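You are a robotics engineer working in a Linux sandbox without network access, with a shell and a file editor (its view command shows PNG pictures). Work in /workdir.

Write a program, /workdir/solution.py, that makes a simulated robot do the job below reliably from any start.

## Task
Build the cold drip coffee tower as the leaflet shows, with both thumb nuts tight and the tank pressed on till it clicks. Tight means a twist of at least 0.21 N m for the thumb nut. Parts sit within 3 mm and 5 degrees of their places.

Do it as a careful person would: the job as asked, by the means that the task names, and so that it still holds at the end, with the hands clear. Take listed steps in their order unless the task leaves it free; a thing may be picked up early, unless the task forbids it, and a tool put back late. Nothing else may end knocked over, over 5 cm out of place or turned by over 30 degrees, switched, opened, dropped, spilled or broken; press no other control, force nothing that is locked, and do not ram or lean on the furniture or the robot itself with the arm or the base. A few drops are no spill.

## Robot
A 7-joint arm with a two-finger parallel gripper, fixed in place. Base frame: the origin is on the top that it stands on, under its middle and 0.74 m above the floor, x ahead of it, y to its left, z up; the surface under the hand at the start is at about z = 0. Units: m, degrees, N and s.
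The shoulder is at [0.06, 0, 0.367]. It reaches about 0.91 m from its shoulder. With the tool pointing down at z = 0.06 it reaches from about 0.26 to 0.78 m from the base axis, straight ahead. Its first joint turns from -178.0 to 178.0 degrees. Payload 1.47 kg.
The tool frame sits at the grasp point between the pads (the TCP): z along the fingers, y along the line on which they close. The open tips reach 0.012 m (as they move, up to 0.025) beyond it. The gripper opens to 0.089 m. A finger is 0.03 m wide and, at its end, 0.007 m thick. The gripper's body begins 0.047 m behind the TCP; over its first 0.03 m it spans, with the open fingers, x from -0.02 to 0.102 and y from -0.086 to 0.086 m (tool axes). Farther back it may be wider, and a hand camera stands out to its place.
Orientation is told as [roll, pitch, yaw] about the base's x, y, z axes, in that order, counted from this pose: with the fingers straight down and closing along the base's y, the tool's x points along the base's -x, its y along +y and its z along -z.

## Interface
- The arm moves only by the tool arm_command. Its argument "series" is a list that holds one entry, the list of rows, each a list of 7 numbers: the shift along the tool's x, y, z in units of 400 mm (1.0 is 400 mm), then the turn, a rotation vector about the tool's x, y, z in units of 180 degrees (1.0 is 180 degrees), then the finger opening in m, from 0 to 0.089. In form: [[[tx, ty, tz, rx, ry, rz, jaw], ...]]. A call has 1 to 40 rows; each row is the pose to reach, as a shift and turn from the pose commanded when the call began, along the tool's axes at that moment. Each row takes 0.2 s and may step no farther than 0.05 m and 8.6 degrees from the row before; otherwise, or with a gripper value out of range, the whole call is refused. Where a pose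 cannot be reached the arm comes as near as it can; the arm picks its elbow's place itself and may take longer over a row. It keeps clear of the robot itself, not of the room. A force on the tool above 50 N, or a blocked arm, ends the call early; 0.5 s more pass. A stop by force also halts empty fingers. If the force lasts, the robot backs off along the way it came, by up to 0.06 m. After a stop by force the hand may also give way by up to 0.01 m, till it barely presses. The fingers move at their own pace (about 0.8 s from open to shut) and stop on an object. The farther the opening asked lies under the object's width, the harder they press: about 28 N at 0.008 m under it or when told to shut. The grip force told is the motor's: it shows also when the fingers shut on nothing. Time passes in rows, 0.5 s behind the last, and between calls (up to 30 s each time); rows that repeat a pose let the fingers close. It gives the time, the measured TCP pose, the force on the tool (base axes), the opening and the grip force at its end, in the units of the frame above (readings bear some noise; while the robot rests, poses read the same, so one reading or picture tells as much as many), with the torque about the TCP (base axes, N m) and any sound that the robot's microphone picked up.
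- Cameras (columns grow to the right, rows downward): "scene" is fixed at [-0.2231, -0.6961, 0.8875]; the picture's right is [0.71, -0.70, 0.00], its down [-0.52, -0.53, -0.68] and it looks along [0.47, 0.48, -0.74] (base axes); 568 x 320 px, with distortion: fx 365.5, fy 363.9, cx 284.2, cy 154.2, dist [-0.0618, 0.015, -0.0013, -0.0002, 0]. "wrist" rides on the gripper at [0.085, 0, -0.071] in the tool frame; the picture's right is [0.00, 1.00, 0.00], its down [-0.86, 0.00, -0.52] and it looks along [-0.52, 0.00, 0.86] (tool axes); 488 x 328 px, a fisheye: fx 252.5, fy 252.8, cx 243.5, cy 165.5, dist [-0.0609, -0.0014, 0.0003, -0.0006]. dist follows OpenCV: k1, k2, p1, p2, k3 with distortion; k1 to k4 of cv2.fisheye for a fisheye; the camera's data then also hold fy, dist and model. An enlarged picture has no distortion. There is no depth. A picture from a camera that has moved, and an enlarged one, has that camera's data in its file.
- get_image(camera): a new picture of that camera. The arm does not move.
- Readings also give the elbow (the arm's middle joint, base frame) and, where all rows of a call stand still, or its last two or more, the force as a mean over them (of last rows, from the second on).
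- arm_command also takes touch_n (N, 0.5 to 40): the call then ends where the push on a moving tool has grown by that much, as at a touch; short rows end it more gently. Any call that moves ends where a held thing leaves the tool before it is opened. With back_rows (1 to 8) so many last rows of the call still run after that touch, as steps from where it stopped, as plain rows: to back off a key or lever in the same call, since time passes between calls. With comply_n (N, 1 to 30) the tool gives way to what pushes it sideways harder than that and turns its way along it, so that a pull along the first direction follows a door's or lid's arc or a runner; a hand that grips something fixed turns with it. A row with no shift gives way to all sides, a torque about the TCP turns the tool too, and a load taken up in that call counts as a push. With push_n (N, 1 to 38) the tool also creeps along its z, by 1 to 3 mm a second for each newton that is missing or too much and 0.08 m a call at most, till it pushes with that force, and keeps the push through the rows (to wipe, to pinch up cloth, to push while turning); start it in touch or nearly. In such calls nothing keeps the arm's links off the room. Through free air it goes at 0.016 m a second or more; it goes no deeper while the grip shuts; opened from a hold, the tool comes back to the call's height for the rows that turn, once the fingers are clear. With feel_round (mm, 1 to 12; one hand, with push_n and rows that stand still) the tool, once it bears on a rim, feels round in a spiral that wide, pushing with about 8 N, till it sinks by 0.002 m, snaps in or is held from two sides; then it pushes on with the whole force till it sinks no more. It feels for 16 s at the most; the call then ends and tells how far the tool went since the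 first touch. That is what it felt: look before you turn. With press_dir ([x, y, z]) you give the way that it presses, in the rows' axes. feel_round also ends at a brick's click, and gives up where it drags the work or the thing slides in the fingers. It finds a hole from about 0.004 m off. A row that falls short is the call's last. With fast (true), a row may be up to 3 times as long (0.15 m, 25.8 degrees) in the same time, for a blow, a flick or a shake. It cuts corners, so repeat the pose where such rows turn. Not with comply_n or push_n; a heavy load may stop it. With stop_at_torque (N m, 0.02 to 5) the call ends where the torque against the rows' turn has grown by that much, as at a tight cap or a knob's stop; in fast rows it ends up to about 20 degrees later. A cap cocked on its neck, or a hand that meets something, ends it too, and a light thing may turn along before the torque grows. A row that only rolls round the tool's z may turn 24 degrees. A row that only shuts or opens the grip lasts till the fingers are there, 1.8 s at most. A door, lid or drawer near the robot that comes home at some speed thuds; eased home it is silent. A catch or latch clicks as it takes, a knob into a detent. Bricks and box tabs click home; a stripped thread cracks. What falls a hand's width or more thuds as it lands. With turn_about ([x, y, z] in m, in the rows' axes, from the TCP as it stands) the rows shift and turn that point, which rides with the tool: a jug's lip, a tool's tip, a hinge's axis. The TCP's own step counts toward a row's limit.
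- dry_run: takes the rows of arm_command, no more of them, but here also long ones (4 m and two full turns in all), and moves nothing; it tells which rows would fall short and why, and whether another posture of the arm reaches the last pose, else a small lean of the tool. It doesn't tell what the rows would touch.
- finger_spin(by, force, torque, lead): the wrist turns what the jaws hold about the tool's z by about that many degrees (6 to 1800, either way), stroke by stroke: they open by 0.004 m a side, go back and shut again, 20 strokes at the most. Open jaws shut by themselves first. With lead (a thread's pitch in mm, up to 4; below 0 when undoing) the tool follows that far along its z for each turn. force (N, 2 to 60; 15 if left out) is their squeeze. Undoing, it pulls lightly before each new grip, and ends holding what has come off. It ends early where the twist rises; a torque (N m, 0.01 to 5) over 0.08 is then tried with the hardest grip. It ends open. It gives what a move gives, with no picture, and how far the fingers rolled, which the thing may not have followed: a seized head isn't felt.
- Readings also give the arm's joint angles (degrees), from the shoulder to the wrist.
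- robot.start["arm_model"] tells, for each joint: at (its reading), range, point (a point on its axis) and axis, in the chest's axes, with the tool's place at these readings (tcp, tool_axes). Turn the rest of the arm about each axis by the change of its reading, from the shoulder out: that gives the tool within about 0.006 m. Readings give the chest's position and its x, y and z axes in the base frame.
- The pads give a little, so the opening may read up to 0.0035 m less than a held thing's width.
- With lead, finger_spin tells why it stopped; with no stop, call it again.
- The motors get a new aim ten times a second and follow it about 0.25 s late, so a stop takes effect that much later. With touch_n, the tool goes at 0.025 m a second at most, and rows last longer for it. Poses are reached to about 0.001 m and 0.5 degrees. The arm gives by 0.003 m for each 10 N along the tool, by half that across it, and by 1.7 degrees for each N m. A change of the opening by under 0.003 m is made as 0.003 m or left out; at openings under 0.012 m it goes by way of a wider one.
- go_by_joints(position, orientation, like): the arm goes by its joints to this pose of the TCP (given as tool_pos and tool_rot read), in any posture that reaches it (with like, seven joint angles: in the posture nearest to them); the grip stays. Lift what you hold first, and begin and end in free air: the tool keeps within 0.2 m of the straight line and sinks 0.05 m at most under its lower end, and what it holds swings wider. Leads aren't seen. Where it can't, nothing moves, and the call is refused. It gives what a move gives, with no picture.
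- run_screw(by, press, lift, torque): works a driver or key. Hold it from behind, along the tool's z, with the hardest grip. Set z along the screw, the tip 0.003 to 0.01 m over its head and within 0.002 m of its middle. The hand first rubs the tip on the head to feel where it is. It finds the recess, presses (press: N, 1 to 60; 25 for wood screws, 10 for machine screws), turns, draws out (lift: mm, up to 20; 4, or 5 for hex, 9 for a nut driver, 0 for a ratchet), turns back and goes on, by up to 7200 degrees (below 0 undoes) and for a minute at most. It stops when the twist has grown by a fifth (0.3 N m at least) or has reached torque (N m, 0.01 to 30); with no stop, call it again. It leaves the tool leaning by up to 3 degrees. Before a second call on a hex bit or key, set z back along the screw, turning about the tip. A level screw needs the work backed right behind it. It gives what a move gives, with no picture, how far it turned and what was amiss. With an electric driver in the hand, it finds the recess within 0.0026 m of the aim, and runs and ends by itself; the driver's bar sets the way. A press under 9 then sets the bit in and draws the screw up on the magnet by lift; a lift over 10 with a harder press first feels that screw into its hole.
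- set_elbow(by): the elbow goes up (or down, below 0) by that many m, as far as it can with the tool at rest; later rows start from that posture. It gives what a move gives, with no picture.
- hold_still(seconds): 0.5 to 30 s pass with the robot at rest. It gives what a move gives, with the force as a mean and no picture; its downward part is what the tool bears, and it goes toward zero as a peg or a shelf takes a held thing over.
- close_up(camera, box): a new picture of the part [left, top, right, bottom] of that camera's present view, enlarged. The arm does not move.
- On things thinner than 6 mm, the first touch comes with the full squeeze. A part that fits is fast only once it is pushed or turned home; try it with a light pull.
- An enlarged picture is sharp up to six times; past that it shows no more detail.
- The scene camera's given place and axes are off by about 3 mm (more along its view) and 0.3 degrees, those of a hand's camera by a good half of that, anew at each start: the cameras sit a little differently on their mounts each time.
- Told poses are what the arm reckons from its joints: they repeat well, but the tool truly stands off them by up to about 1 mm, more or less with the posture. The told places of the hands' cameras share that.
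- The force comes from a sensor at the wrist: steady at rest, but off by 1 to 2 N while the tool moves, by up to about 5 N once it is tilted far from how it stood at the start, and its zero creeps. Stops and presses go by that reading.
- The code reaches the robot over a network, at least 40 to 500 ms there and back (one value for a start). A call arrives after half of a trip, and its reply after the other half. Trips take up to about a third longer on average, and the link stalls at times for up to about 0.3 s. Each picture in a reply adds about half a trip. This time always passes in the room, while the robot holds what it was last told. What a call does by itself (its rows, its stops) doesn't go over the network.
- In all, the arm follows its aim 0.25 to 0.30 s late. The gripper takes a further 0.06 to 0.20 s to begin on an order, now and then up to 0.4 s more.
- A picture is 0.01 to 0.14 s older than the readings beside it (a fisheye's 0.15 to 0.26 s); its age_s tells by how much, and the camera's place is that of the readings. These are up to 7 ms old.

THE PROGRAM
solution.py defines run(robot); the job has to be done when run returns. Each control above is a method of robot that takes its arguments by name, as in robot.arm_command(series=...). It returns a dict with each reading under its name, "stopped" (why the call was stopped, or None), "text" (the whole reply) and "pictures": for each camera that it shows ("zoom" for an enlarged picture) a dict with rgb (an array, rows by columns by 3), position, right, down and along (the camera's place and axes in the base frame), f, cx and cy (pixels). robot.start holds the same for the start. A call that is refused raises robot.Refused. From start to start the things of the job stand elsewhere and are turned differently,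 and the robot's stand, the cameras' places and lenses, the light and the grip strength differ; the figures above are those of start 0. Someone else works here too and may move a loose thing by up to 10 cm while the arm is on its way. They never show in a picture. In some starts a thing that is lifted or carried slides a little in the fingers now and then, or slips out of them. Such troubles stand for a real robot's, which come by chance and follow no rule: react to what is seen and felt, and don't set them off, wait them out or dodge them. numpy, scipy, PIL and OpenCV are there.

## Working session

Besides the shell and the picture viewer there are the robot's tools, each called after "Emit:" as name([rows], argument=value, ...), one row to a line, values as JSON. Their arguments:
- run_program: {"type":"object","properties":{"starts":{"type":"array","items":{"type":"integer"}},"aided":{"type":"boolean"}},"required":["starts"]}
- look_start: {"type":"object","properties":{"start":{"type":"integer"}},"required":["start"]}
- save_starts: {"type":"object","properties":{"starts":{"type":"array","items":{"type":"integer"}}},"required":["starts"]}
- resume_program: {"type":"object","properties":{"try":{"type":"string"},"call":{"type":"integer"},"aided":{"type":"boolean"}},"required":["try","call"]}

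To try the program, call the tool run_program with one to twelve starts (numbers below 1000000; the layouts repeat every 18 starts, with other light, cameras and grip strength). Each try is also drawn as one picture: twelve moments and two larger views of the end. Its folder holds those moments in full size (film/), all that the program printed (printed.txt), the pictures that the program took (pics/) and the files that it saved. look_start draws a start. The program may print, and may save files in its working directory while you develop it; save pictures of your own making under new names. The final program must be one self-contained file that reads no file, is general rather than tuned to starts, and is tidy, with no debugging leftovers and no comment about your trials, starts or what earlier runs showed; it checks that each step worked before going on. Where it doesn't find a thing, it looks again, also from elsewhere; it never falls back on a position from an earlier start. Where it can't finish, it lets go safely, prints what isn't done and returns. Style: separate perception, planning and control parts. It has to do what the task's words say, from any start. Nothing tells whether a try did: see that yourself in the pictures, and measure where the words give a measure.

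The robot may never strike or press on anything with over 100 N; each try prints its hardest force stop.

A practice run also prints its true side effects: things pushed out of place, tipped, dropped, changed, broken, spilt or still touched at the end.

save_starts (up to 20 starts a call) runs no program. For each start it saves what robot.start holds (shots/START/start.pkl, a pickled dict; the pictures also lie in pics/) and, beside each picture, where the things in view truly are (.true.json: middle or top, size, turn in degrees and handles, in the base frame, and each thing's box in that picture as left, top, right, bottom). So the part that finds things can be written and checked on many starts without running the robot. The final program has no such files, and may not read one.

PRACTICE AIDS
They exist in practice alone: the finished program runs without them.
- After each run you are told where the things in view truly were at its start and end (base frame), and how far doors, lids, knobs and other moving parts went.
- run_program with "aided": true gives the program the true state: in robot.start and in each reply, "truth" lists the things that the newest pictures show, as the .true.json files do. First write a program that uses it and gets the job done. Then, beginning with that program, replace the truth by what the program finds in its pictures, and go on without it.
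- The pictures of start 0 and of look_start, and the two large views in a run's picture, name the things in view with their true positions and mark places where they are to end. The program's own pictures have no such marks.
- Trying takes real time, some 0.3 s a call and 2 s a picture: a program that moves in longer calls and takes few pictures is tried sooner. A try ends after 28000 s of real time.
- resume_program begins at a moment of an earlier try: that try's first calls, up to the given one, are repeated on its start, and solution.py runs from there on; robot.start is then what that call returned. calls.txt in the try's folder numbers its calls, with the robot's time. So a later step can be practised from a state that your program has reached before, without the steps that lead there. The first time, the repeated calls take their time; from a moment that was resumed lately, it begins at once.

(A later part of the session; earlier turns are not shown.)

```bash
cd /workdir && cat src/32_fit.py src/35_detect.py
```

```text
# ======================================================================================
# Perception: fitting a part's model to the edges in pictures
# ======================================================================================

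# How far a thing is likely to be from where it is expected: along three axes (m) and about them (degrees).
SHIFTED = (0.003, 0.003, 0.0007, 0, 0, 2.5)
PROPPED = (0.003, 0.003, 0.001, 5, 5, 5)
GRIPPED = (0.001, 0.001, 0, 0, 0, 1.5)
HELD = (0.0008, 0.0008, 0, 0, 0, 0)
TURNED = (0.0012, 0.0012, 0, 0, 0, 4)
SLID = (0.005, 0.0002, 0.005, 0, 5, 0)
SEATED = (0.0012, 0.0012, 0.0008, 0, 0, 0.6)
LEANING = (0.001, 0.001, 0.001, 2, 2, 0)
LOOSENED = (0.002, 0.002, 0.004, 0, 0, 0)
TIPPED = (0.003, 0.003, 0.004, 5, 5, 4)


@dataclass
class Edges:
    """Points on a thing's edges in one view. Normals lie square to the line of sight and point outward."""
    points: np.ndarray
    tangents: np.ndarray
    normals: np.ndarray
    materials: np.ndarray
    outer: np.ndarray


def visible_edges(thing, view, screens=()):
    """The edges of thing that neither it, nor the hand, nor the screening solids hide."""
    solids = thing.solids
    bodies = [s.grown(-0.0003, 0.0002) for s in solids]
    found = []
    for k, solid in enumerate(solids + [mark.moved(thing.at) for mark in thing.kind.marks]):
        points, tangents, outer = solid.edges(view.eye, thing.kind.edge_step)
        seen, outer = view.inside(points), outer & (solid.material != "rim")
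        for body in bodies[:k] + bodies[k + 1:]:
            entry = body.entry(view.eye, points)
            if body.material != "glass":
                seen &= entry > (0.994 if solid.material == "rim" else 1.0)
            if body.material == solid.material:
                outer &= np.isinf(entry)
        normals = unit(np.cross(tangents, points - view.eye))
        normals *= np.sign(((points - solid.at[:3, 3]) * normals).sum(1, keepdims=True) + 1e-12)
        found.append([column[seen] for column in (points, tangents, normals, np.full(len(points), solid.material), outer)])
    columns = [np.concatenate(column) for column in zip(*found)]
    seen = np.ones(len(columns[0]), bool)
    for screen in [s.grown(0.0008, 0.0008) for s in view.hand + view.load] + [s for s in screens if s.material != "glass"]:
        seen &= screen.entry(view.eye, columns[0]) > 1
    return Edges(*(column[seen] for column in columns))


def colour_response(view, edges, offsets):
    """Along each outline point's normal: how well the part's material ends there."""
    span = max(2, int(round(0.006 / (offsets[1] - offsets[0]))))
    wider = np.linspace(-1, 1, len(offsets) + 2 * span) * (offsets[-1] + span * (offsets[1] - offsets[0]))
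    pixels = view.project(edges.points[:, None] + edges.normals[:, None] * wider[:, None])
    like, used = np.zeros(pixels.shape[:2], np.float32), np.zeros(len(pixels), bool)
    for material in set(edges.materials[edges.outer]) & set(view.materials):
        rows = edges.outer & (edges.materials == material)
        like[rows], used[rows] = view.sample(view.materials[material], pixels[rows]), True
    step = np.r_[np.ones(span), 0, -np.ones(span)] / span
    return ndimage.correlate1d(like, step, axis=1)[:, span:-span].clip(0), used


def edge_response(view, edges, offsets):
    """Along each point's normal: how clearly an edge runs there."""
    distance = np.linalg.norm(edges.points - view.eye, axis=1).mean()
    blur = max(offsets[1] - offsets[0], distance / view.focal[0])
    across = edges.points[:, None] + edges.normals[:, None] * offsets[:, None]
    levels = sum(view.sample(view.levels, view.project(across + edges.tangents[:, None] * blur * k))
                 for k in (-1.5, -0.5, 0.5, 1.5)) / 4
    sigma = blur / (offsets[1] - offsets[0])
    slope = ndimage.gaussian_filter1d(levels, sigma, axis=1, order=1, mode="nearest") * sigma * 2.5
    strength = np.linalg.norm(slope + 0.8 * (slope - slope.mean(2, keepdims=True)), axis=2)
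    crest = strength / (ndimage.maximum_filter1d(strength, 2 * int(2 * sigma + 0.5) + 1, axis=1) + 1e-6)
    return strength ** 2 / (strength ** 2 + 0.07 ** 2) * crest ** 4, np.ones(len(strength), bool)


def climb(responses, offsets, rates, slack):
    """The small motion that brings the edges onto the best responses, and the mean response there.

    Rates tell how each point moves along its normal with each freedom; slack is how far each is likely to go."""
    reach, rows, rates = offsets[-1], np.arange(len(rates)), rates * slack
    spacing = offsets[1] - offsets[0]

    def worth(motions, blur):
        smooth = np.pad(ndimage.gaussian_filter1d(responses, blur, axis=1), ((0, 0), (1, 1)))
        columns = np.rint((motions @ rates.T + reach) / spacing).astype(int).clip(-1, len(offsets)) + 1
        return smooth[rows, columns].mean(1) * np.exp(-0.02 * (motions ** 2).sum(1))

    spread = np.minimum(1.2, 0.7 * reach / (np.abs(rates).max(0) + 1e-9))
    trials = np.random.default_rng(0).normal(size=(500, len(slack))) * spread * np.linspace(0, 1, 500)[:, None] ** 0.5
    motions = trials[np.argsort(-worth(trials, 2.5))[:5]]
    for motion in motions:
        for window in np.array([4, 3, 3, 2, 2, 1.5, 1.5, 1.2]) * spacing:
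            near = responses * np.exp(-0.5 * ((offsets - (rates @ motion)[:, None]) / window) ** 2)
            peak = near.max(1)
            weights = peak ** 2 / window ** 2 / 4
            wanted = near ** 2 @ offsets / ((near ** 2).sum(1) + 1e-12)
            motion[:] = np.linalg.solve(rates.T * weights @ rates + np.eye(len(slack)), rates.T @ (weights * wanted))
    scores = worth(motions, 0.8)
    return motions[scores.argmax()] * slack, scores.max()


def nudged(T, frame, motion):
    """T after a small motion (shift, then rotation vector) along and about the axes of frame."""
    return frame @ pose(motion[:3], Rotation.from_rotvec(motion[3:]).as_matrix()) @ inverse(frame) @ T


def edge_rates(edges, frame):
    arms = np.cross(edges.points - frame[:3, 3], edges.normals)
    return np.hstack([edges.normals @ frame[:3, :3], arms @ frame[:3, :3]])


def fit(thing, views, slack, reaches, respond=edge_response, screens=(), frame=None):
    """The thing moved to where it matches the views best, and how well it matches (0 to 1).

    Slack (three in m, three in degrees) counts along the axes of frame: by default the base's, at the thing."""
    slack = np.array(slack) * (1, 1, 1, *np.radians([1, 1, 1])) + 1e-7
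    score = 0.0
    for reach in reaches:
        offsets, about = np.linspace(-reach, reach, 41), pose(thing.middle) if frame is None else frame
        responses, rates = [], []
        for view in views:
            edges = visible_edges(thing, view, screens)
            if len(edges.points) > 5:
                response, used = respond(view, edges, offsets)
                responses.append(response[used])
                rates.append(edge_rates(edges, about)[used])
        if sum(map(len, rates)) < 12:
            return thing, 0.0
        motion, score = climb(np.vstack(responses), offsets, np.vstack(rates), slack)
        thing = Thing(thing.kind, nudged(thing.at, about, motion))
    return thing, score


def calibrate(base, looks):
    """The wrist camera's mounting error and the base's pose, from looks (lists of views) from several sides."""
    error, likely = np.eye(4), np.r_[[0.0017] * 3, [0.003] * 3, 0.01, 0.01, 0.0007, 0.001, 0.001, 0.05]
    total = np.zeros(12)
    for reaches, slack in (((0.007, 0.003), 0.003), ((0.002, 0.001), 0.001), ((0.001,), 0.0005)):
        rates, wanted = [], []
        for views in looks:
            views = [view.mount(error) for view in views]
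            seen, score = fit(base, views, (slack,) * 3 + (150 * slack,) * 3, reaches)
            for view in views:
                edges = visible_edges(base, view)
                weights = score / (0.0003 + 0.001 * np.linalg.norm(edges.points - view.eye, axis=1))
                rates.append(np.hstack([-edge_rates(edges, view.at), edge_rates(edges, base.at)]) * weights[:, None])
                moved = apply(seen.at @ inverse(base.at), edges.points) - edges.points
                wanted.append((moved * edges.normals).sum(1) * weights)
        rates, wanted = np.vstack(rates), np.concatenate(wanted)
        step = least_squares(lambda p: np.r_[rates @ p - wanted, (total + p) / likely], np.zeros(12),
                             loss="soft_l1", x_scale=likely).x
        total += step
        error, base = nudged(error, error, step[:6]), Thing(base.kind, nudged(base.at, base.at, step[6:]))
    return error, Thing(base.kind, pose(base.at[:3, 3], turn(Z, bearing(base.at[:3, 0]))))


def colour_share(thing, views, screens=()):
    """How well the colours of thing end at its outline (0 to 1)."""
    shares = [np.zeros(1)]
    for view in views:
        edges = visible_edges(thing, view, screens)
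        if len(edges.points) > 5:
            response, used = colour_response(view, edges, np.linspace(-0.001, 0.001, 5))
            shares.append(response[used, 2])
    return np.concatenate(shares).mean()


def local_fit(thing, views, slack, screens=(), frame=None):
    """The thing fitted to the views, and how well they bear it out; None and 0 if they don't.

    It is tried where it is expected, and where edges or colours farther off draw it."""
    views, reach = [view for view in views if view is not None], 3.5 * max(slack[:3])
    starts = [thing] + [fit(thing, views, slack, (reach, reach / 2.5), respond, screens, frame)[0]
                        for respond in (edge_response, colour_response) if reach > 0.004]
    fine = np.minimum(slack, (0.0012, 0.0012, 0.0012, 2, 2, 2))
    fits = [fit(start, views, fine, (0.0025, 0.001), edge_response, screens, frame)[0] for start in starts]
    shares = [evidence(seen, views, screens)[0] for seen in fits]
    worths = [(share + 0.5 * colour_share(seen, views, screens)) * (share > convincing(thing.kind) - 0.05)
              for seen, share in zip(fits, shares)]
    return (fits[int(np.argmax(worths))], max(worths)) if max(worths) > 0 else (None, 0.0)


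def convincing(kind):
    """The share of its edges that a part shows at least, where it truly is."""
    return 0.47 if kind.clear else 0.7


def borne_out(thing, views, screens=()):
    return evidence(thing, views, screens)[0] > convincing(thing.kind) - 0.05


def evidence(thing, views, screens=()):
    """How well the views show the edges of thing (0 to 1), and the mean length of these edges."""
    found = [(view, visible_edges(thing, view, screens)) for view in views]
    responses = [edge_response(view, edges, np.linspace(-0.002, 0.002, 41))[0][:, 16:25].max(1)
                 for view, edges in found if len(edges.points) > 5]
    if not responses:
        return 0.0, 0.0
    return np.concatenate(responses).mean(), sum(map(len, responses)) * thing.kind.edge_step / len(views)


# ======================================================================================
# Perception: finding things by their colours
# ======================================================================================

def table_tint(views):
    """The table top's log red/green and green/blue ratios; other colours are told against them."""
    ratios = np.concatenate([-np.diff(view.levels, axis=2)[view.rgb[..., 2] > 70][::7] for view in views])
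    return np.median(ratios[(ratios[:, 0] < -0.07) & (ratios[:, 1] < -0.07)], axis=0)


def materials(view, tint):
    """For each material, how much each pixel looks like it (0 to 1)."""
    levels = cv2.GaussianBlur(view.levels, (0, 0), np.clip(view.focal[0] / 800, 0.6, 1.5))
    red, yellow = np.moveaxis(-np.diff(levels, axis=2) - tint, 2, 0)
    off, green = np.hypot(red, yellow), yellow - red
    bare = levels[..., 1][(off < 0.05) & (view.rgb[..., 2] > 40)]
    light = levels[..., 1] - (max(4.7, np.percentile(bare, 60)) if bare.size > 2000 else 4.8)
    grey, lit = ramp(red, 0.38, 0.26) * ramp(yellow, 0.42, 0.3), ramp(light, -0.7, -0.4)
    brass = ramp(green, 0.28, 0.42) * ramp(yellow, 0.3, 0.5) * ramp(light, -1.9, -1.4)
    sheen = cv2.GaussianBlur(np.clip(green - 0.4 * red, -0.08, 0.08), (0, 0), np.clip(view.focal[0] / 300, 0.8, 4))
    return {"anything": np.maximum(ramp(off, 0.07, 0.13), ramp(light, -1.3, -1.7)),
            "glass": ramp(sheen, 0.01, 0.036) * ramp(red, 0.2, 0.13) * lit,
            "white": ramp(red, 0.06, 0.11) * ramp(yellow, 0.03, 0.08) * grey * lit,
            "black": grey * ramp(light, -0.4, -0.7) * np.maximum(ramp(red, 0.01, 0.06), ramp(light, -0.9, -1.3)),
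            "wood": ramp(red, 0.22, 0.35),
            "walnut": ramp(red, 0.2, 0.36) * ramp(light, -0.2, -0.5) * np.maximum(ramp(green, 0.06, -0.04), ramp(light, -1.5, -1.9)),
            "beech": ramp(red, 0.22, 0.33) * ramp(green, -0.02, 0.08) * ramp(light, -1.5, -1.1) * (1 - brass),
            "brass": brass,
            "amber": ramp(red, 0.08, 0.16) * ramp(yellow, 0.08, 0.16) * ramp(light, -1.7, -1.3)}


LAYERS, CELL = (0.003, 0.013, 0.025, 0.04, 0.055, 0.07, 0.1), 0.003


@lru_cache(maxsize=None)
def templates(kind, tilt):
    """For each turn of a part at that tilt: its pose, and kernels that weigh a material inside against outside."""
    found = []
    period = 360 if kind.round and not kind.reversible else 180
    for yaw in [0] if kind.round and tilt % 180 == 0 else range(0, period, 20 if kind.round else 10):
        thing = Thing(kind, pose(axes=turn(Z, yaw)) @ kind.resting(tilt))
        solids = [s.grown(0, 0.003) for s in thing.solids if s.material]
        half = CELL * (4.5 + np.abs(thing.skin(0.05)[:, :2]).max() // CELL)
        grid = ground_grid((-half, -half), (half, half), CELL) + (CELL / 2, CELL / 2, 0)
        kernels = {}
        for level, material in itertools.product(LAYERS, sorted({s.material for s in solids})):
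            inside = np.min([s.distance(grid + Z * level) for s in solids if s.material == material], axis=0) < 0
            outside = np.abs(ndimage.distance_transform_edt(~inside) - 2.4) < 1.05
            if inside.sum() > 4:
                kernels[material, level] = np.float32(inside / inside.sum() - 0.7 * outside / outside.sum())
        found.append((thing.at, kernels))
    return found


class Finder:
    """Finds things within radius of a point on the table, from pictures of the wrist camera."""

    def __init__(self, world, views, around, radius, ruled_out=()):
        self.views = [copy(view) for view in views]
        corners = world.table.skin(2.0)
        self.grid = ground_grid(np.maximum(around - radius - 0.1, corners.min(0)),
                                np.minimum(around + radius + 0.1, corners.max(0)), CELL).astype(float)
        self.region = np.linalg.norm((self.grid - around)[..., :2], axis=2) < radius
        self.region &= world.table.grown(-0.01, 1).distance(self.grid) < 0
        for spot in ruled_out:
            self.region &= np.linalg.norm((self.grid - spot)[..., :2], axis=2) > 0.02
        self.grid[..., 2] = world.ground(self.grid)
        self.layers, self.screens = {}, []
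        for view in self.views:
            view.free = view.open_pixels()
        self._hide(world.screens())

    def _hide(self, solids):
        self.screens += solids
        for view in self.views:
            view.paint(view.free, [s.grown(0.001, 0.001) for s in solids], 0)

    def _layer(self, material, level):
        """How much the views, taken together, show that material at that level over the ground."""
        if level not in self.layers:
            points, total = self.grid + Z * level, 0
            for view in self.views:
                weights = 1 / ((points - view.eye) ** 2).sum(-1).astype(np.float32) ** 2
                pixels = view.project(points).astype(np.float32)
                images = [image * view.free for image in view.materials.values()] + [view.free]
                total += np.array([cv2.remap(image, pixels, None, cv2.INTER_LINEAR) for image in images]) * weights
            self.layers[level] = dict(zip(self.views[0].materials, total[:-1] / (total[-1] + 0.5)))
        return self.layers[level][material]

    def _unclaimed(self, thing):
        return min(s.distance(thing.middle) for s in self.screens) > 0.006

    def _seeds(self, kind, tilt, count):
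        """The most likely poses of a part of that kind at that tilt, roughly."""
        turns = templates(kind, tilt)
        scores = np.array([np.mean([cv2.filter2D(self._layer(*key), -1, kernel, borderType=cv2.BORDER_CONSTANT)
                                    for key, kernel in kernels.items()], axis=0) for _, kernels in turns])
        best = scores.max(0) * self.region
        cells = np.argwhere((best == ndimage.maximum_filter(best, 9)) & (best > 0.08))
        seeds = (Thing(kind, shifted(turns[scores[:, i, j].argmax()][0], self.grid[i, j]))
                 for i, j in sorted(cells, key=lambda cell: -best[tuple(cell)]))
        return list(itertools.islice(filter(self._unclaimed, seeds), count))

    def views_of(self, thing, count=4):
        """The nearest views that show thing."""
        points = thing.skin(0.03)
        shown = [view for view in self.views if view.inside(points).mean() > 0.3]
        return sorted(shown, key=lambda view: np.linalg.norm(view.eye - thing.middle))[:count]

    def _candidates(self, kind, tilts, count):
        """Seeds moved to where their colours end at their outlines, each with how well they do."""
        slack = (0.005, 0.005, 0.0003, 0, 0, 8)
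        found = [fit(seed, self.views_of(seed), slack, (0.012, 0.005), colour_response, self.screens)
                 for tilt in tilts for seed in self._seeds(kind, tilt, count)]
        return [(thing, score) for thing, score in found if score > 0.2]

    def _gain(self, thing):
        """The area in square cm that the thing would explain, less the area that speaks against it."""
        solids, gains = [s for s in thing.solids if s.material], []
        for view in self.views_of(thing):
            cover = np.zeros(view.rgb.shape[:2], np.float32)
            view.paint(cover, solids, 1)
            like = np.max([view.materials[s.material] for s in solids], axis=0)
            pixel = 100 * np.linalg.norm(view.eye - thing.middle) / view.focal[0]
            gains.append(((like - 0.4) * cover * view.free).sum() * pixel ** 2)
        return np.mean(gains) if gains else 0.0

    def _choose(self, kinds, pool, worth):
        """Takes the worthiest things from the pool, one for each of the kinds at most."""
        kinds, chosen = list(kinds), []
        while True:
            pool = [entry for entry in pool if entry[0].kind in kinds and self._unclaimed(entry[0])]
            worths = [worth(*entry) for entry in pool]
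            if max(worths, default=0) <= 0:
                return chosen
            chosen.append(pool.pop(int(np.argmax(worths)))[0])
            kinds.remove(chosen[-1].kind)
            self._hide(chosen[-1].solids)

    def guess(self, kinds, toppled=False):
        """Where things of these kinds seem to be, by their colours.

        Unless they may have toppled, only parts that roll are looked for on their sides."""
        pool = []
        for kind in dict.fromkeys(kinds if self.views else []):
            tilts = kind.stances if toppled else [0, 90] if kind.rolls else [0]
            pool += self._candidates(kind, tilts, 3 + 2 * kinds.count(kind))
        return self._choose(kinds, pool, lambda thing, score: self._gain(thing) * score ** 2
                            * (1.3 if thing.tilt < 5 else 1) - 0.03)

    def _propped(self, thing):
        """Poses that look much like that of thing, but lean on something."""
        kind, sight = thing.kind, thing.middle - self.views[0].eye
        if kind.round:
            leans = [pose(axes=turn(Z, yaw)) @ kind.resting(tilt) for tilt in (18, 45) for yaw in range(0, 360, 45)]
        else:
            leans = [pose(Z * level, thing.at[:3, :3] @ turn(Y, pitch) @ turn(X, roll))
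                     for level in (0.006, 0.016) for pitch in (0, 5, -5, 10, -10) for roll in (0, 15, -15)]
        for seed in (Thing(kind, at) for at in leans):
            middle = thing.middle + sight * (seed.middle[2] - thing.middle[2]) / sight[2]
            yield Thing(kind, shifted(seed.at, middle - seed.middle))

    def identify(self, kinds, guess):
        """The things of these kinds whose edges the views, being enlarged pictures of the guess, bear out."""
        def refined(thing, slack):
            thing = fit(thing, self.views, slack, (0.004, 0.0015), screens=self.screens)[0]
            return thing, evidence(thing, self.views, self.screens)[0]

        def worth(thing, _):
            share, length = evidence(thing, self.views, self.screens)
            if min(share, share + 0.5 * colour_share(thing, self.views, self.screens) - 0.35) < convincing(thing.kind):
                return 0
            return (share - 0.4) * length * (1.1 if thing.tilt < 5 else 1) - 0.035

        seen, _ = local_fit(guess, self.views, SHIFTED, self.screens)
        pool = [(seen, 0)] if seen else []
        for kind in dict.fromkeys(kinds):
            matches = self._candidates(kind, kind.stances, 2)
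            pool += [refined(thing, (0.002, 0.002, 0.0005, 0, 0, 3)) for thing, score in matches if score > 0.28]
            likeliest, score = max(matches, key=lambda match: match[1], default=(None, 0))
            if score > (0.6 if kind.round else 0.4) and kind.height < 0.031 and not any(share > 0.88 for _, share in pool):
                slack = (0.003, 0.003, 0.001, 8, 8, 8) if kind.round else TIPPED
                pool += [refined(seed, slack) for seed in self._propped(likeliest)]
        return self._choose(kinds, pool, worth)
```

```bash
cd /workdir && cat dev/hook.py dev/build.sh dev/st.sh dev/lg.sh dev/replan.py dev/show.py dev/env.py; grep -n "STEP" runs/023_start122/log.txt
```

```text
# ---------------- dev hook (never part of the final program) ----------------
import time as _tm, pickle as _pk, traceback as _tb, os as _os, copy as _cp
np.set_printoptions(precision=4,suppress=True,linewidth=200)
_KINDS={k.name:k for k in PARTS+[BASE,ROD,RODS,PEG_BOARD,RACK,SOMETHING,LEAFLET,LEAFLET_FOOT]}
_R=None; _B=None; _N=[0]
def _t(th): return None if th is None else (th.kind.name,th.at.copy())
def _s(th): return 'None' if th is None else '%s %s t%.1f y%.1f'%(th.kind.name,np.round(th.middle*1000,1).tolist(),th.tilt,bearing(th.at[:3,0] if th.tilt<45 or th.tilt>135 else th.at[:3,2]))
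def _v(v):
    d={k:x for k,x in v.__dict__.items() if k not in('levels','materials','hand','rgb','load')}; d['free']=None
    d['load']=[(s.at,s.half,s.material) for s in v.load]; d['jpg']=cv2.imencode('.png',v.rgb)[1]; return d
def _sol(ss): return [(s.at,tuple(s.half),s.material) for s in ss]
def _dump(tag,obj):
    _N[0]+=1; _pk.dump(obj,open('d%03d_%s.pkl'%(_N[0],tag),'wb')); return 'd%03d'%_N[0]
def _world(w): return dict(table=_sol([w.table]),unknown=w.unknown,fixtures=_sol(w.fixtures),boards=[_t(t) for t in w.boards],base=_t(w.base),loose=[_t(t) for t in w.loose],built=[_t(t) for t in w.built])
def _unworld(d,w=None):
    T=lambda t:None if t is None else Thing(_KINDS[t[0]],t[1])
    w=w or World(None); w.table=Solid(*d['table'][0]); w.unknown=d['unknown']; w.fixtures=[Solid(*s) for s in d['fixtures']]
    w.boards=[T(t) for t in d['boards']]; w.base=T(d['base']); w.loose=[T(t) for t in d['loose']]; w.built=[T(t) for t in d['built']]; return w
def _wrap(cls,name,before=None,after=None):
    fn=getattr(cls,name)
    def g(self,*a,**k):
        if before: before(self,*a,**k)
        t0=_tm.process_time()
        try: r=fn(self,*a,**k)
        except Trouble as e: _R.note('!!',name,type(e).__name__,e); raise
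        if after: after(self,r,_tm.process_time()-t0,*a,**k)
        return r
    setattr(cls,name,g)
def _hs(m): return str(m.thing.kind.fitting.index(m.hold)) if m.hold in m.thing.kind.fitting else 'F%.0f/%.0f'%(m.hold.width*1e3,angle_between(m.pick.poses[-1][:3,2],-Z))
def _truth(th):
    c=[t for t in _R.__dict__.get('truth',[]) if np.linalg.norm(np.array(t['centre'])-th.middle)<0.02]
    return ' TRUE %s'%[(t['name'],t['centre'],t['tilt']) for t in c] if c else ''
def _install():
    global local_fit
    lf=local_fit
    def local_fit(thing,views,slack,screens=(),frame=None):
        vs=[v for v in views if v is not None]; r,w=lf(thing,views,slack,screens,frame)
        f=r or thing; ev=evidence(f,vs,screens)
        import sys; who=sys._getframe(1).f_code.co_name
        if who=='identify': return r,w
        if who=='<genexpr>': who='sits_right'
        tag=_dump(who.strip('_'),dict(thing=_t(thing),fit=_t(f),views=[_v(v) for v in vs],slack=slack,frame=frame,screens=_sol(screens),tool=_B.arm.at))
        _R.note(tag,who,'w%.2f'%w if r else 'REJECT','ev%.2f len%.2f'%ev,'d',np.round((f.middle-thing.middle)*1000,1).tolist(),'%.1fdeg'%gap(f.at,thing.at)[1],_s(f),_truth(f))
        return r,w
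    def state(b,step):
        _pk.dump(dict(world=_world(b.world),error=b.camera.error,tint=b.camera.tint,start=_START,jaw=b.arm.jaw,call=_R.n),open('state%02d.pkl'%len(b.world.built),'wb'))
        _R.note('=== STEP',len(b.world.built),step.kind.name,'call',_R.n)
    _wrap(Builder,'do',state)
    _wrap(Finder,'guess',None,lambda f,r,t,kinds,toppled=False:_R.note('guess %.1fs'%t,len(kinds),toppled,'; '.join(_s(x) for x in r),
        _dump('guess',dict(views=[_v(v) for v in f.views],world=_world(_B.world),found=[_t(x) for x in r],kinds=[k.name for k in kinds])) if len(r)<len(kinds) or kinds[0] is not BASE and kinds[0] in PARTS else ''))
    fi=Finder.__init__
    def init(f,world,views,around,radius,ruled_out=()): fi(f,world,views,around,radius,ruled_out); f.args=(_world(world),around,radius)
    Finder.__init__=init
    _wrap(Finder,'identify',None,lambda f,r,t,kinds,g:_R.note(_dump('identify',dict(views=[_v(v) for v in f.views],guess=_t(g),args=f.args,found=[_t(x) for x in r])),'identify %.1fs'%t,np.round(f.args[1]*1000).tolist(),'; '.join(_s(x)+' ev%.2f'%evidence(x,f.views)[0] for x in r)))
    _wrap(Planner,'move',None,lambda p,m,t,*a:_R.note('move %.1fs'%t,_s(m.thing),'hold',_hs(m),'room %.1f'%(m.pick.room*1000),'spot',None if m.spot is None else _s(Thing(m.thing.kind,m.spot))))
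    _wrap(Scout,'_calibrate',None,lambda s,r,t:_R.note('calib',s.camera.error[:3,3]*1000,Rotation.from_matrix(s.camera.error[:3,:3]).as_rotvec(degrees=True),_s(s.world.base)))
    _wrap(Hand,'check',None,lambda h,r,t:_R.note('in hand',np.round(inverse(h.hold.tool)[:3,3]*1000,1).tolist(),np.round(inverse(h.hold.tool)[:3,2],3).tolist()))
    _wrap(Fitter,'_insert',None,lambda b,r,t,step,tool:_R.note('insert',r,np.round((b.arm.at[:3,3]-tool[:3,3])*1000,1).tolist()))
    _wrap(Builder,'_recover',lambda b,step,tr:_R.note('RECOVER',type(tr).__name__,tr))
    _wrap(Arm,'travel')
    _wrap(Hand,'drag',lambda h,m:_R.note('DRAG',m.drag))
    if DROPS:
        import zlib; rng=np.random.default_rng(zlib.crc32(repr(_START['joint angles']).encode()+_START['pictures']['wrist']['rgb'].tobytes()))
        plan={int(k):int(rng.integers(1,7)) for k in rng.choice([0,1,3,4,5,6,7,8,9,10,11,12,13,15],DROPS,replace=False)}; _R.note('DROPS',plan)
        def drop(arm,*a,**k):
            n=len(_B.world.built)
            if n in plan and _B.hand.holds() and _B.hand.kind is STEPS[n].kind and arm.at[2,3]>0.1:
                plan[n]-=1
                if plan[n]<=0:
                    del plan[n]; _R.note('FORCED DROP',_s(_B.hand.part)); j=arm.jaw; arm.set_jaw(j+0.03); arm.rest(); arm.set_jaw(j); raise Trouble('forced drop')
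        _wrap(Arm,'_by_joints',None,drop); _wrap(Arm,'go',None,drop)
_run=run
def run(robot):
    global _R,_B,_START
    _R=_Log(robot); _START=robot.start; _install()
    init=Builder.__init__
    def binit(b,r):
        global _B,_START
        _B=b
        if not RESUME: return init(b,r)
        d=_pk.load(open(RESUME,'rb')); now=r.start; _START=r.start=d['start']; init(b,r); b.arm._read(now if 'tool_pos' in now else robot.hold_still(seconds=0.5))
        _unworld(d['world'],b.world); b.camera.error,b.camera.tint,b.arm.jaw=d['error'],d['tint'],d['jaw']; b.scout.explore=lambda:None
        do=b.do; b.do=lambda step:do(step) if len(b.world.built)<=STEPS.index(step)<=LAST else None
    Builder.__init__=binit
    if not RESUME:
        do=Builder.do; Builder.do=lambda b,step:do(b,step) if STEPS.index(step)<=LAST else None
    try: _run(_R)
    except Exception: _R.note(_tb.format_exc()); print(_tb.format_exc()[-600:])
    _R.note('END'); _pk.dump(dict(world=_world(_B.world),start=_START,error=_B.camera.error,tint=_B.camera.tint),open('end.pkl','wb'))
#!/bin/bash
# build.sh final | build.sh [LAST [RESUME_STATE]]
cd /workdir
if [ "$1" = final ]; then cat src/*.py > solution.py
else (cat src/*.py dev/logrobot.py dev/hook.py; echo "LAST=${1:-99}; RESUME='${2}'; DROPS=${DROPS:-0}") > solution.py; fi
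python3 -c "import ast;ast.parse(open('solution.py').read())"; python3 -m pyflakes solution.py 2>/dev/null | head
python3 dev/smoke.py
#!/bin/bash
# st.sh RUN from to [width]: '#' lines between markers
awk -v a="$2" -v b="$3" 'index($0,a){p=1} p{print} p&&index($0,b)&&!index($0,a){exit}' /workdir/runs/$1/log.txt | grep "^#" | grep -v " tighten w\|in hand" | python3 -c "
import sys,re
for l in sys.stdin:
    l=l.rstrip()[2:]
    m=re.search(r' TRUE (.*)',l)
    if m:
        T=eval(m.group(1)); k=re.search(r'deg ([a-z -]+) \[',l); w=k.group(1).replace('-',' ').split() if k else ['']
        T=[t for t in T if all(x in t[0] for x in w)]; l=l[:m.start()]+(' T%s/%s'%(T[0][1],T[0][2]) if T else '')
        if k: l=l.replace(k.group(1)+' [','[')
    print(l.replace(', ',',')[:${4:-170}])"
#!/bin/bash
# lg.sh run from to : compact view of log lines between two markers
awk -v a="$2" -v b="$3" 'index($0,a){p=1} p{print} p&&index($0,b)&&!index($0,a){exit}' /workdir/runs/$1*/log.txt | grep -v "close_up\|get_image\|hold_still" | sed -E "s/arm_command //; s/'series': //; s/\[[0-9]+\] //; s/(\[[^]]*\] [0-9.]+ -?[0-9.]+) \[[^]]*\]/\1/; s/the force on the tool changed by as much as was asked; the commanded pose now lies on the row's line.*/TOUCH/; s/'position'.*'like': [^}]*//; s/ TRUE.*', \[/ T[/; s/\.0([],])/\1/g; s/, /,/g" | cut -c1-${4:-260}
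# replan.py RUN : plan the next move from end.pkl
exec(open('/workdir/dev/why.py').read())
def endworld(run):
    d=pickle.load(open(glob.glob(f'/workdir/runs/{run}*/end.pkl')[0],'rb')); w=_unworld(d['world']); w.loose=[w.grounded(t) for t in w.loose]
    return w,Planner(Kinematics(d['start']),w)
if __name__=='__main__':
  for run in sys.argv[1:]:
    w,p=endworld(run); step=STEPS[len(w.built)]
    print(run,[_s(t) for t in w.loose_of(step.kind)])
    m=why(lambda:p.move(w.loose_of(step.kind),step.seat(w.mate(step))))
    print(m if isinstance(m,Exception) else (_s(m.thing),_hs(m),m.pick.room,m.spot if m.spot is None else _s(Thing(m.thing.kind,m.spot))))
# show.py run tag [tag..] : overlays (green fit, red prior) of dumped fits
exec(open('/workdir/dev/env.py').read())
ims=[]; run=sys.argv[1]
for tag in sys.argv[2:]:
    if tag.startswith('0'): run=tag; continue
    d=dump(run,tag); scr=[Solid(*s) for s in d.get('screens',[])]
    things=[(TH(d['fit']),(0,255,0))] if 'fit' in d else [(TH(t),(0,255,0)) for t in d['found']]
    for v in d['views'][:int(os.environ.get('NV',4))]:
        im=overlay(unview(v),things,1,scr); k=380/max(im.shape[:2]); im=cv2.resize(im,None,fx=k,fy=k,interpolation=cv2.INTER_AREA)
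        im=np.pad(im,((0,380-im.shape[0]),(0,380-im.shape[1]),(0,0))); cv2.putText(im,tag,(2,12),0,0.45,(0,0,255),1); ims.append(im)
mont(ims,'dev/v.png',min(4,len(ims)),1.0)
import sys,glob,pickle,os; sys.path.insert(0,'/workdir/dev')
from mont import mont
from cam0 import start,loadpic
for _f in sorted(glob.glob('/workdir/src/*.py')): exec(compile(open(_f).read(),_f,'exec'))
np.set_printoptions(precision=4,suppress=True,linewidth=170)
def plane(v,o,eu,ev,ur,vr,S,grid=None,lab=2):
    U,V=np.meshgrid(np.arange(ur[0],ur[1],1/S),np.arange(vr[0],vr[1],1/S))
    im=v.sample(v.rgb[...,::-1].copy(),v.project(np.array(o)+U[...,None]*np.array(eu)+V[...,None]*np.array(ev)))
    im=(255*(im/255.)**0.75).astype('u1')
    if grid:
        for t in np.arange(np.ceil(ur[0]/grid)*grid,ur[1]-1/S,grid):
            x=int(round((t-ur[0])*S)); im[::5,x]=(0,0,255) if abs(t)>1e-6 else (0,255,0)
            if round(t/grid)%lab==0: cv2.putText(im,'%d'%round(t*1000),(x-8,im.shape[0]-4),0,0.35,(0,255,255),1)
        for t in np.arange(np.ceil(vr[0]/grid)*grid,vr[1]-1/S,grid):
            y=int(round((t-vr[0])*S)); im[y,::5]=(0,0,255) if abs(t)>1e-6 else (0,255,0)
            if round(t/grid)%lab==0: cv2.putText(im,'%d'%round(-t*1000),(0,y+3),0,0.35,(0,255,255),1)
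    return im
exec(open('/workdir/dev/truthworld.py').read())
def overlay(v,things,scale=1,screens=()):
    im=(255*(v.rgb[...,::-1]/255.)**0.65).astype('u1').copy()
    if scale!=1: im=cv2.resize(im,None,fx=scale,fy=scale,interpolation=cv2.INTER_CUBIC)
    for th,col in things:
        e=visible_edges(th,v,screens)
        for u in (v.project(e.points)+0.5)*scale-0.5: cv2.circle(im,tuple(np.int32(np.round(u*16))),12,col,-1,cv2.LINE_AA,4)
    return im
KINDS={k.name:k for k in NAMES.values()}
exec(open('/workdir/dev/hook.py').read().split('def _wrap')[0]); exec('def _hs'+open('/workdir/dev/hook.py').read().split('def _hs')[1].split('\n')[0])
def unview(d):
    v=View.__new__(View); v.free=None; v.__dict__.update(d); v.rgb=cv2.imdecode(d['jpg'],1); v.load=[Solid(*s) for s in d['load']]; return v
def TH(t): return Thing(_KINDS[t[0]],t[1])
def dump(run,tag): return pickle.load(open(glob.glob(f'/workdir/runs/{run}*/{tag}*.pkl')[0],'rb'))
def topview(w,c=(0.25,0),half=0.55,S=400,extra=(),title=''):
    im=np.full((S,S,3),255,'u1'); k=S/2/half
    px=lambda p:np.int32(np.c_[S/2-(p[:,1]-c[1])*k,S/2-(p[:,0]-c[0])*k])
    for ss,col in [([w.table],(250,225,200)),(STAND[:1]+STAND[2:]+POLE[:1],(90,90,90)),(w.fixtures,(200,200,200)),(w.board_solids(),(130,190,230)),(w.base.solids[:1],(60,90,140)),(w.base.solids[1:],(0,0,0))]+[(t.solids,(0,160,0) if t.kind.clear else (0,0,200)) for t in w.loose]:
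        for s in ss: cv2.fillConvexPoly(im,cv2.convexHull(px(s.skin(0.01 if max(s.half)<0.1 else 0.1))),col)
    for t in w.loose: cv2.putText(im,t.kind.name.split()[-1][:3] if 'sleeve' not in t.kind.name else t.kind.name[:2],tuple(px(t.middle[None])[0]+(4,-4)),0,0.35,(0,0,0),1)
    for P,col in extra:
        for u in px(P): cv2.circle(im,tuple(u),0,col,-1)
    cv2.putText(im,title,(3,14),0,0.5,(0,0,255),1); return im
121:# === STEP 0 long sleeve call 98
212:# === STEP 1 long sleeve call 162
269:# === STEP 2 carafe call 202
354:# === STEP 3 wide-hole shelf call 264
```

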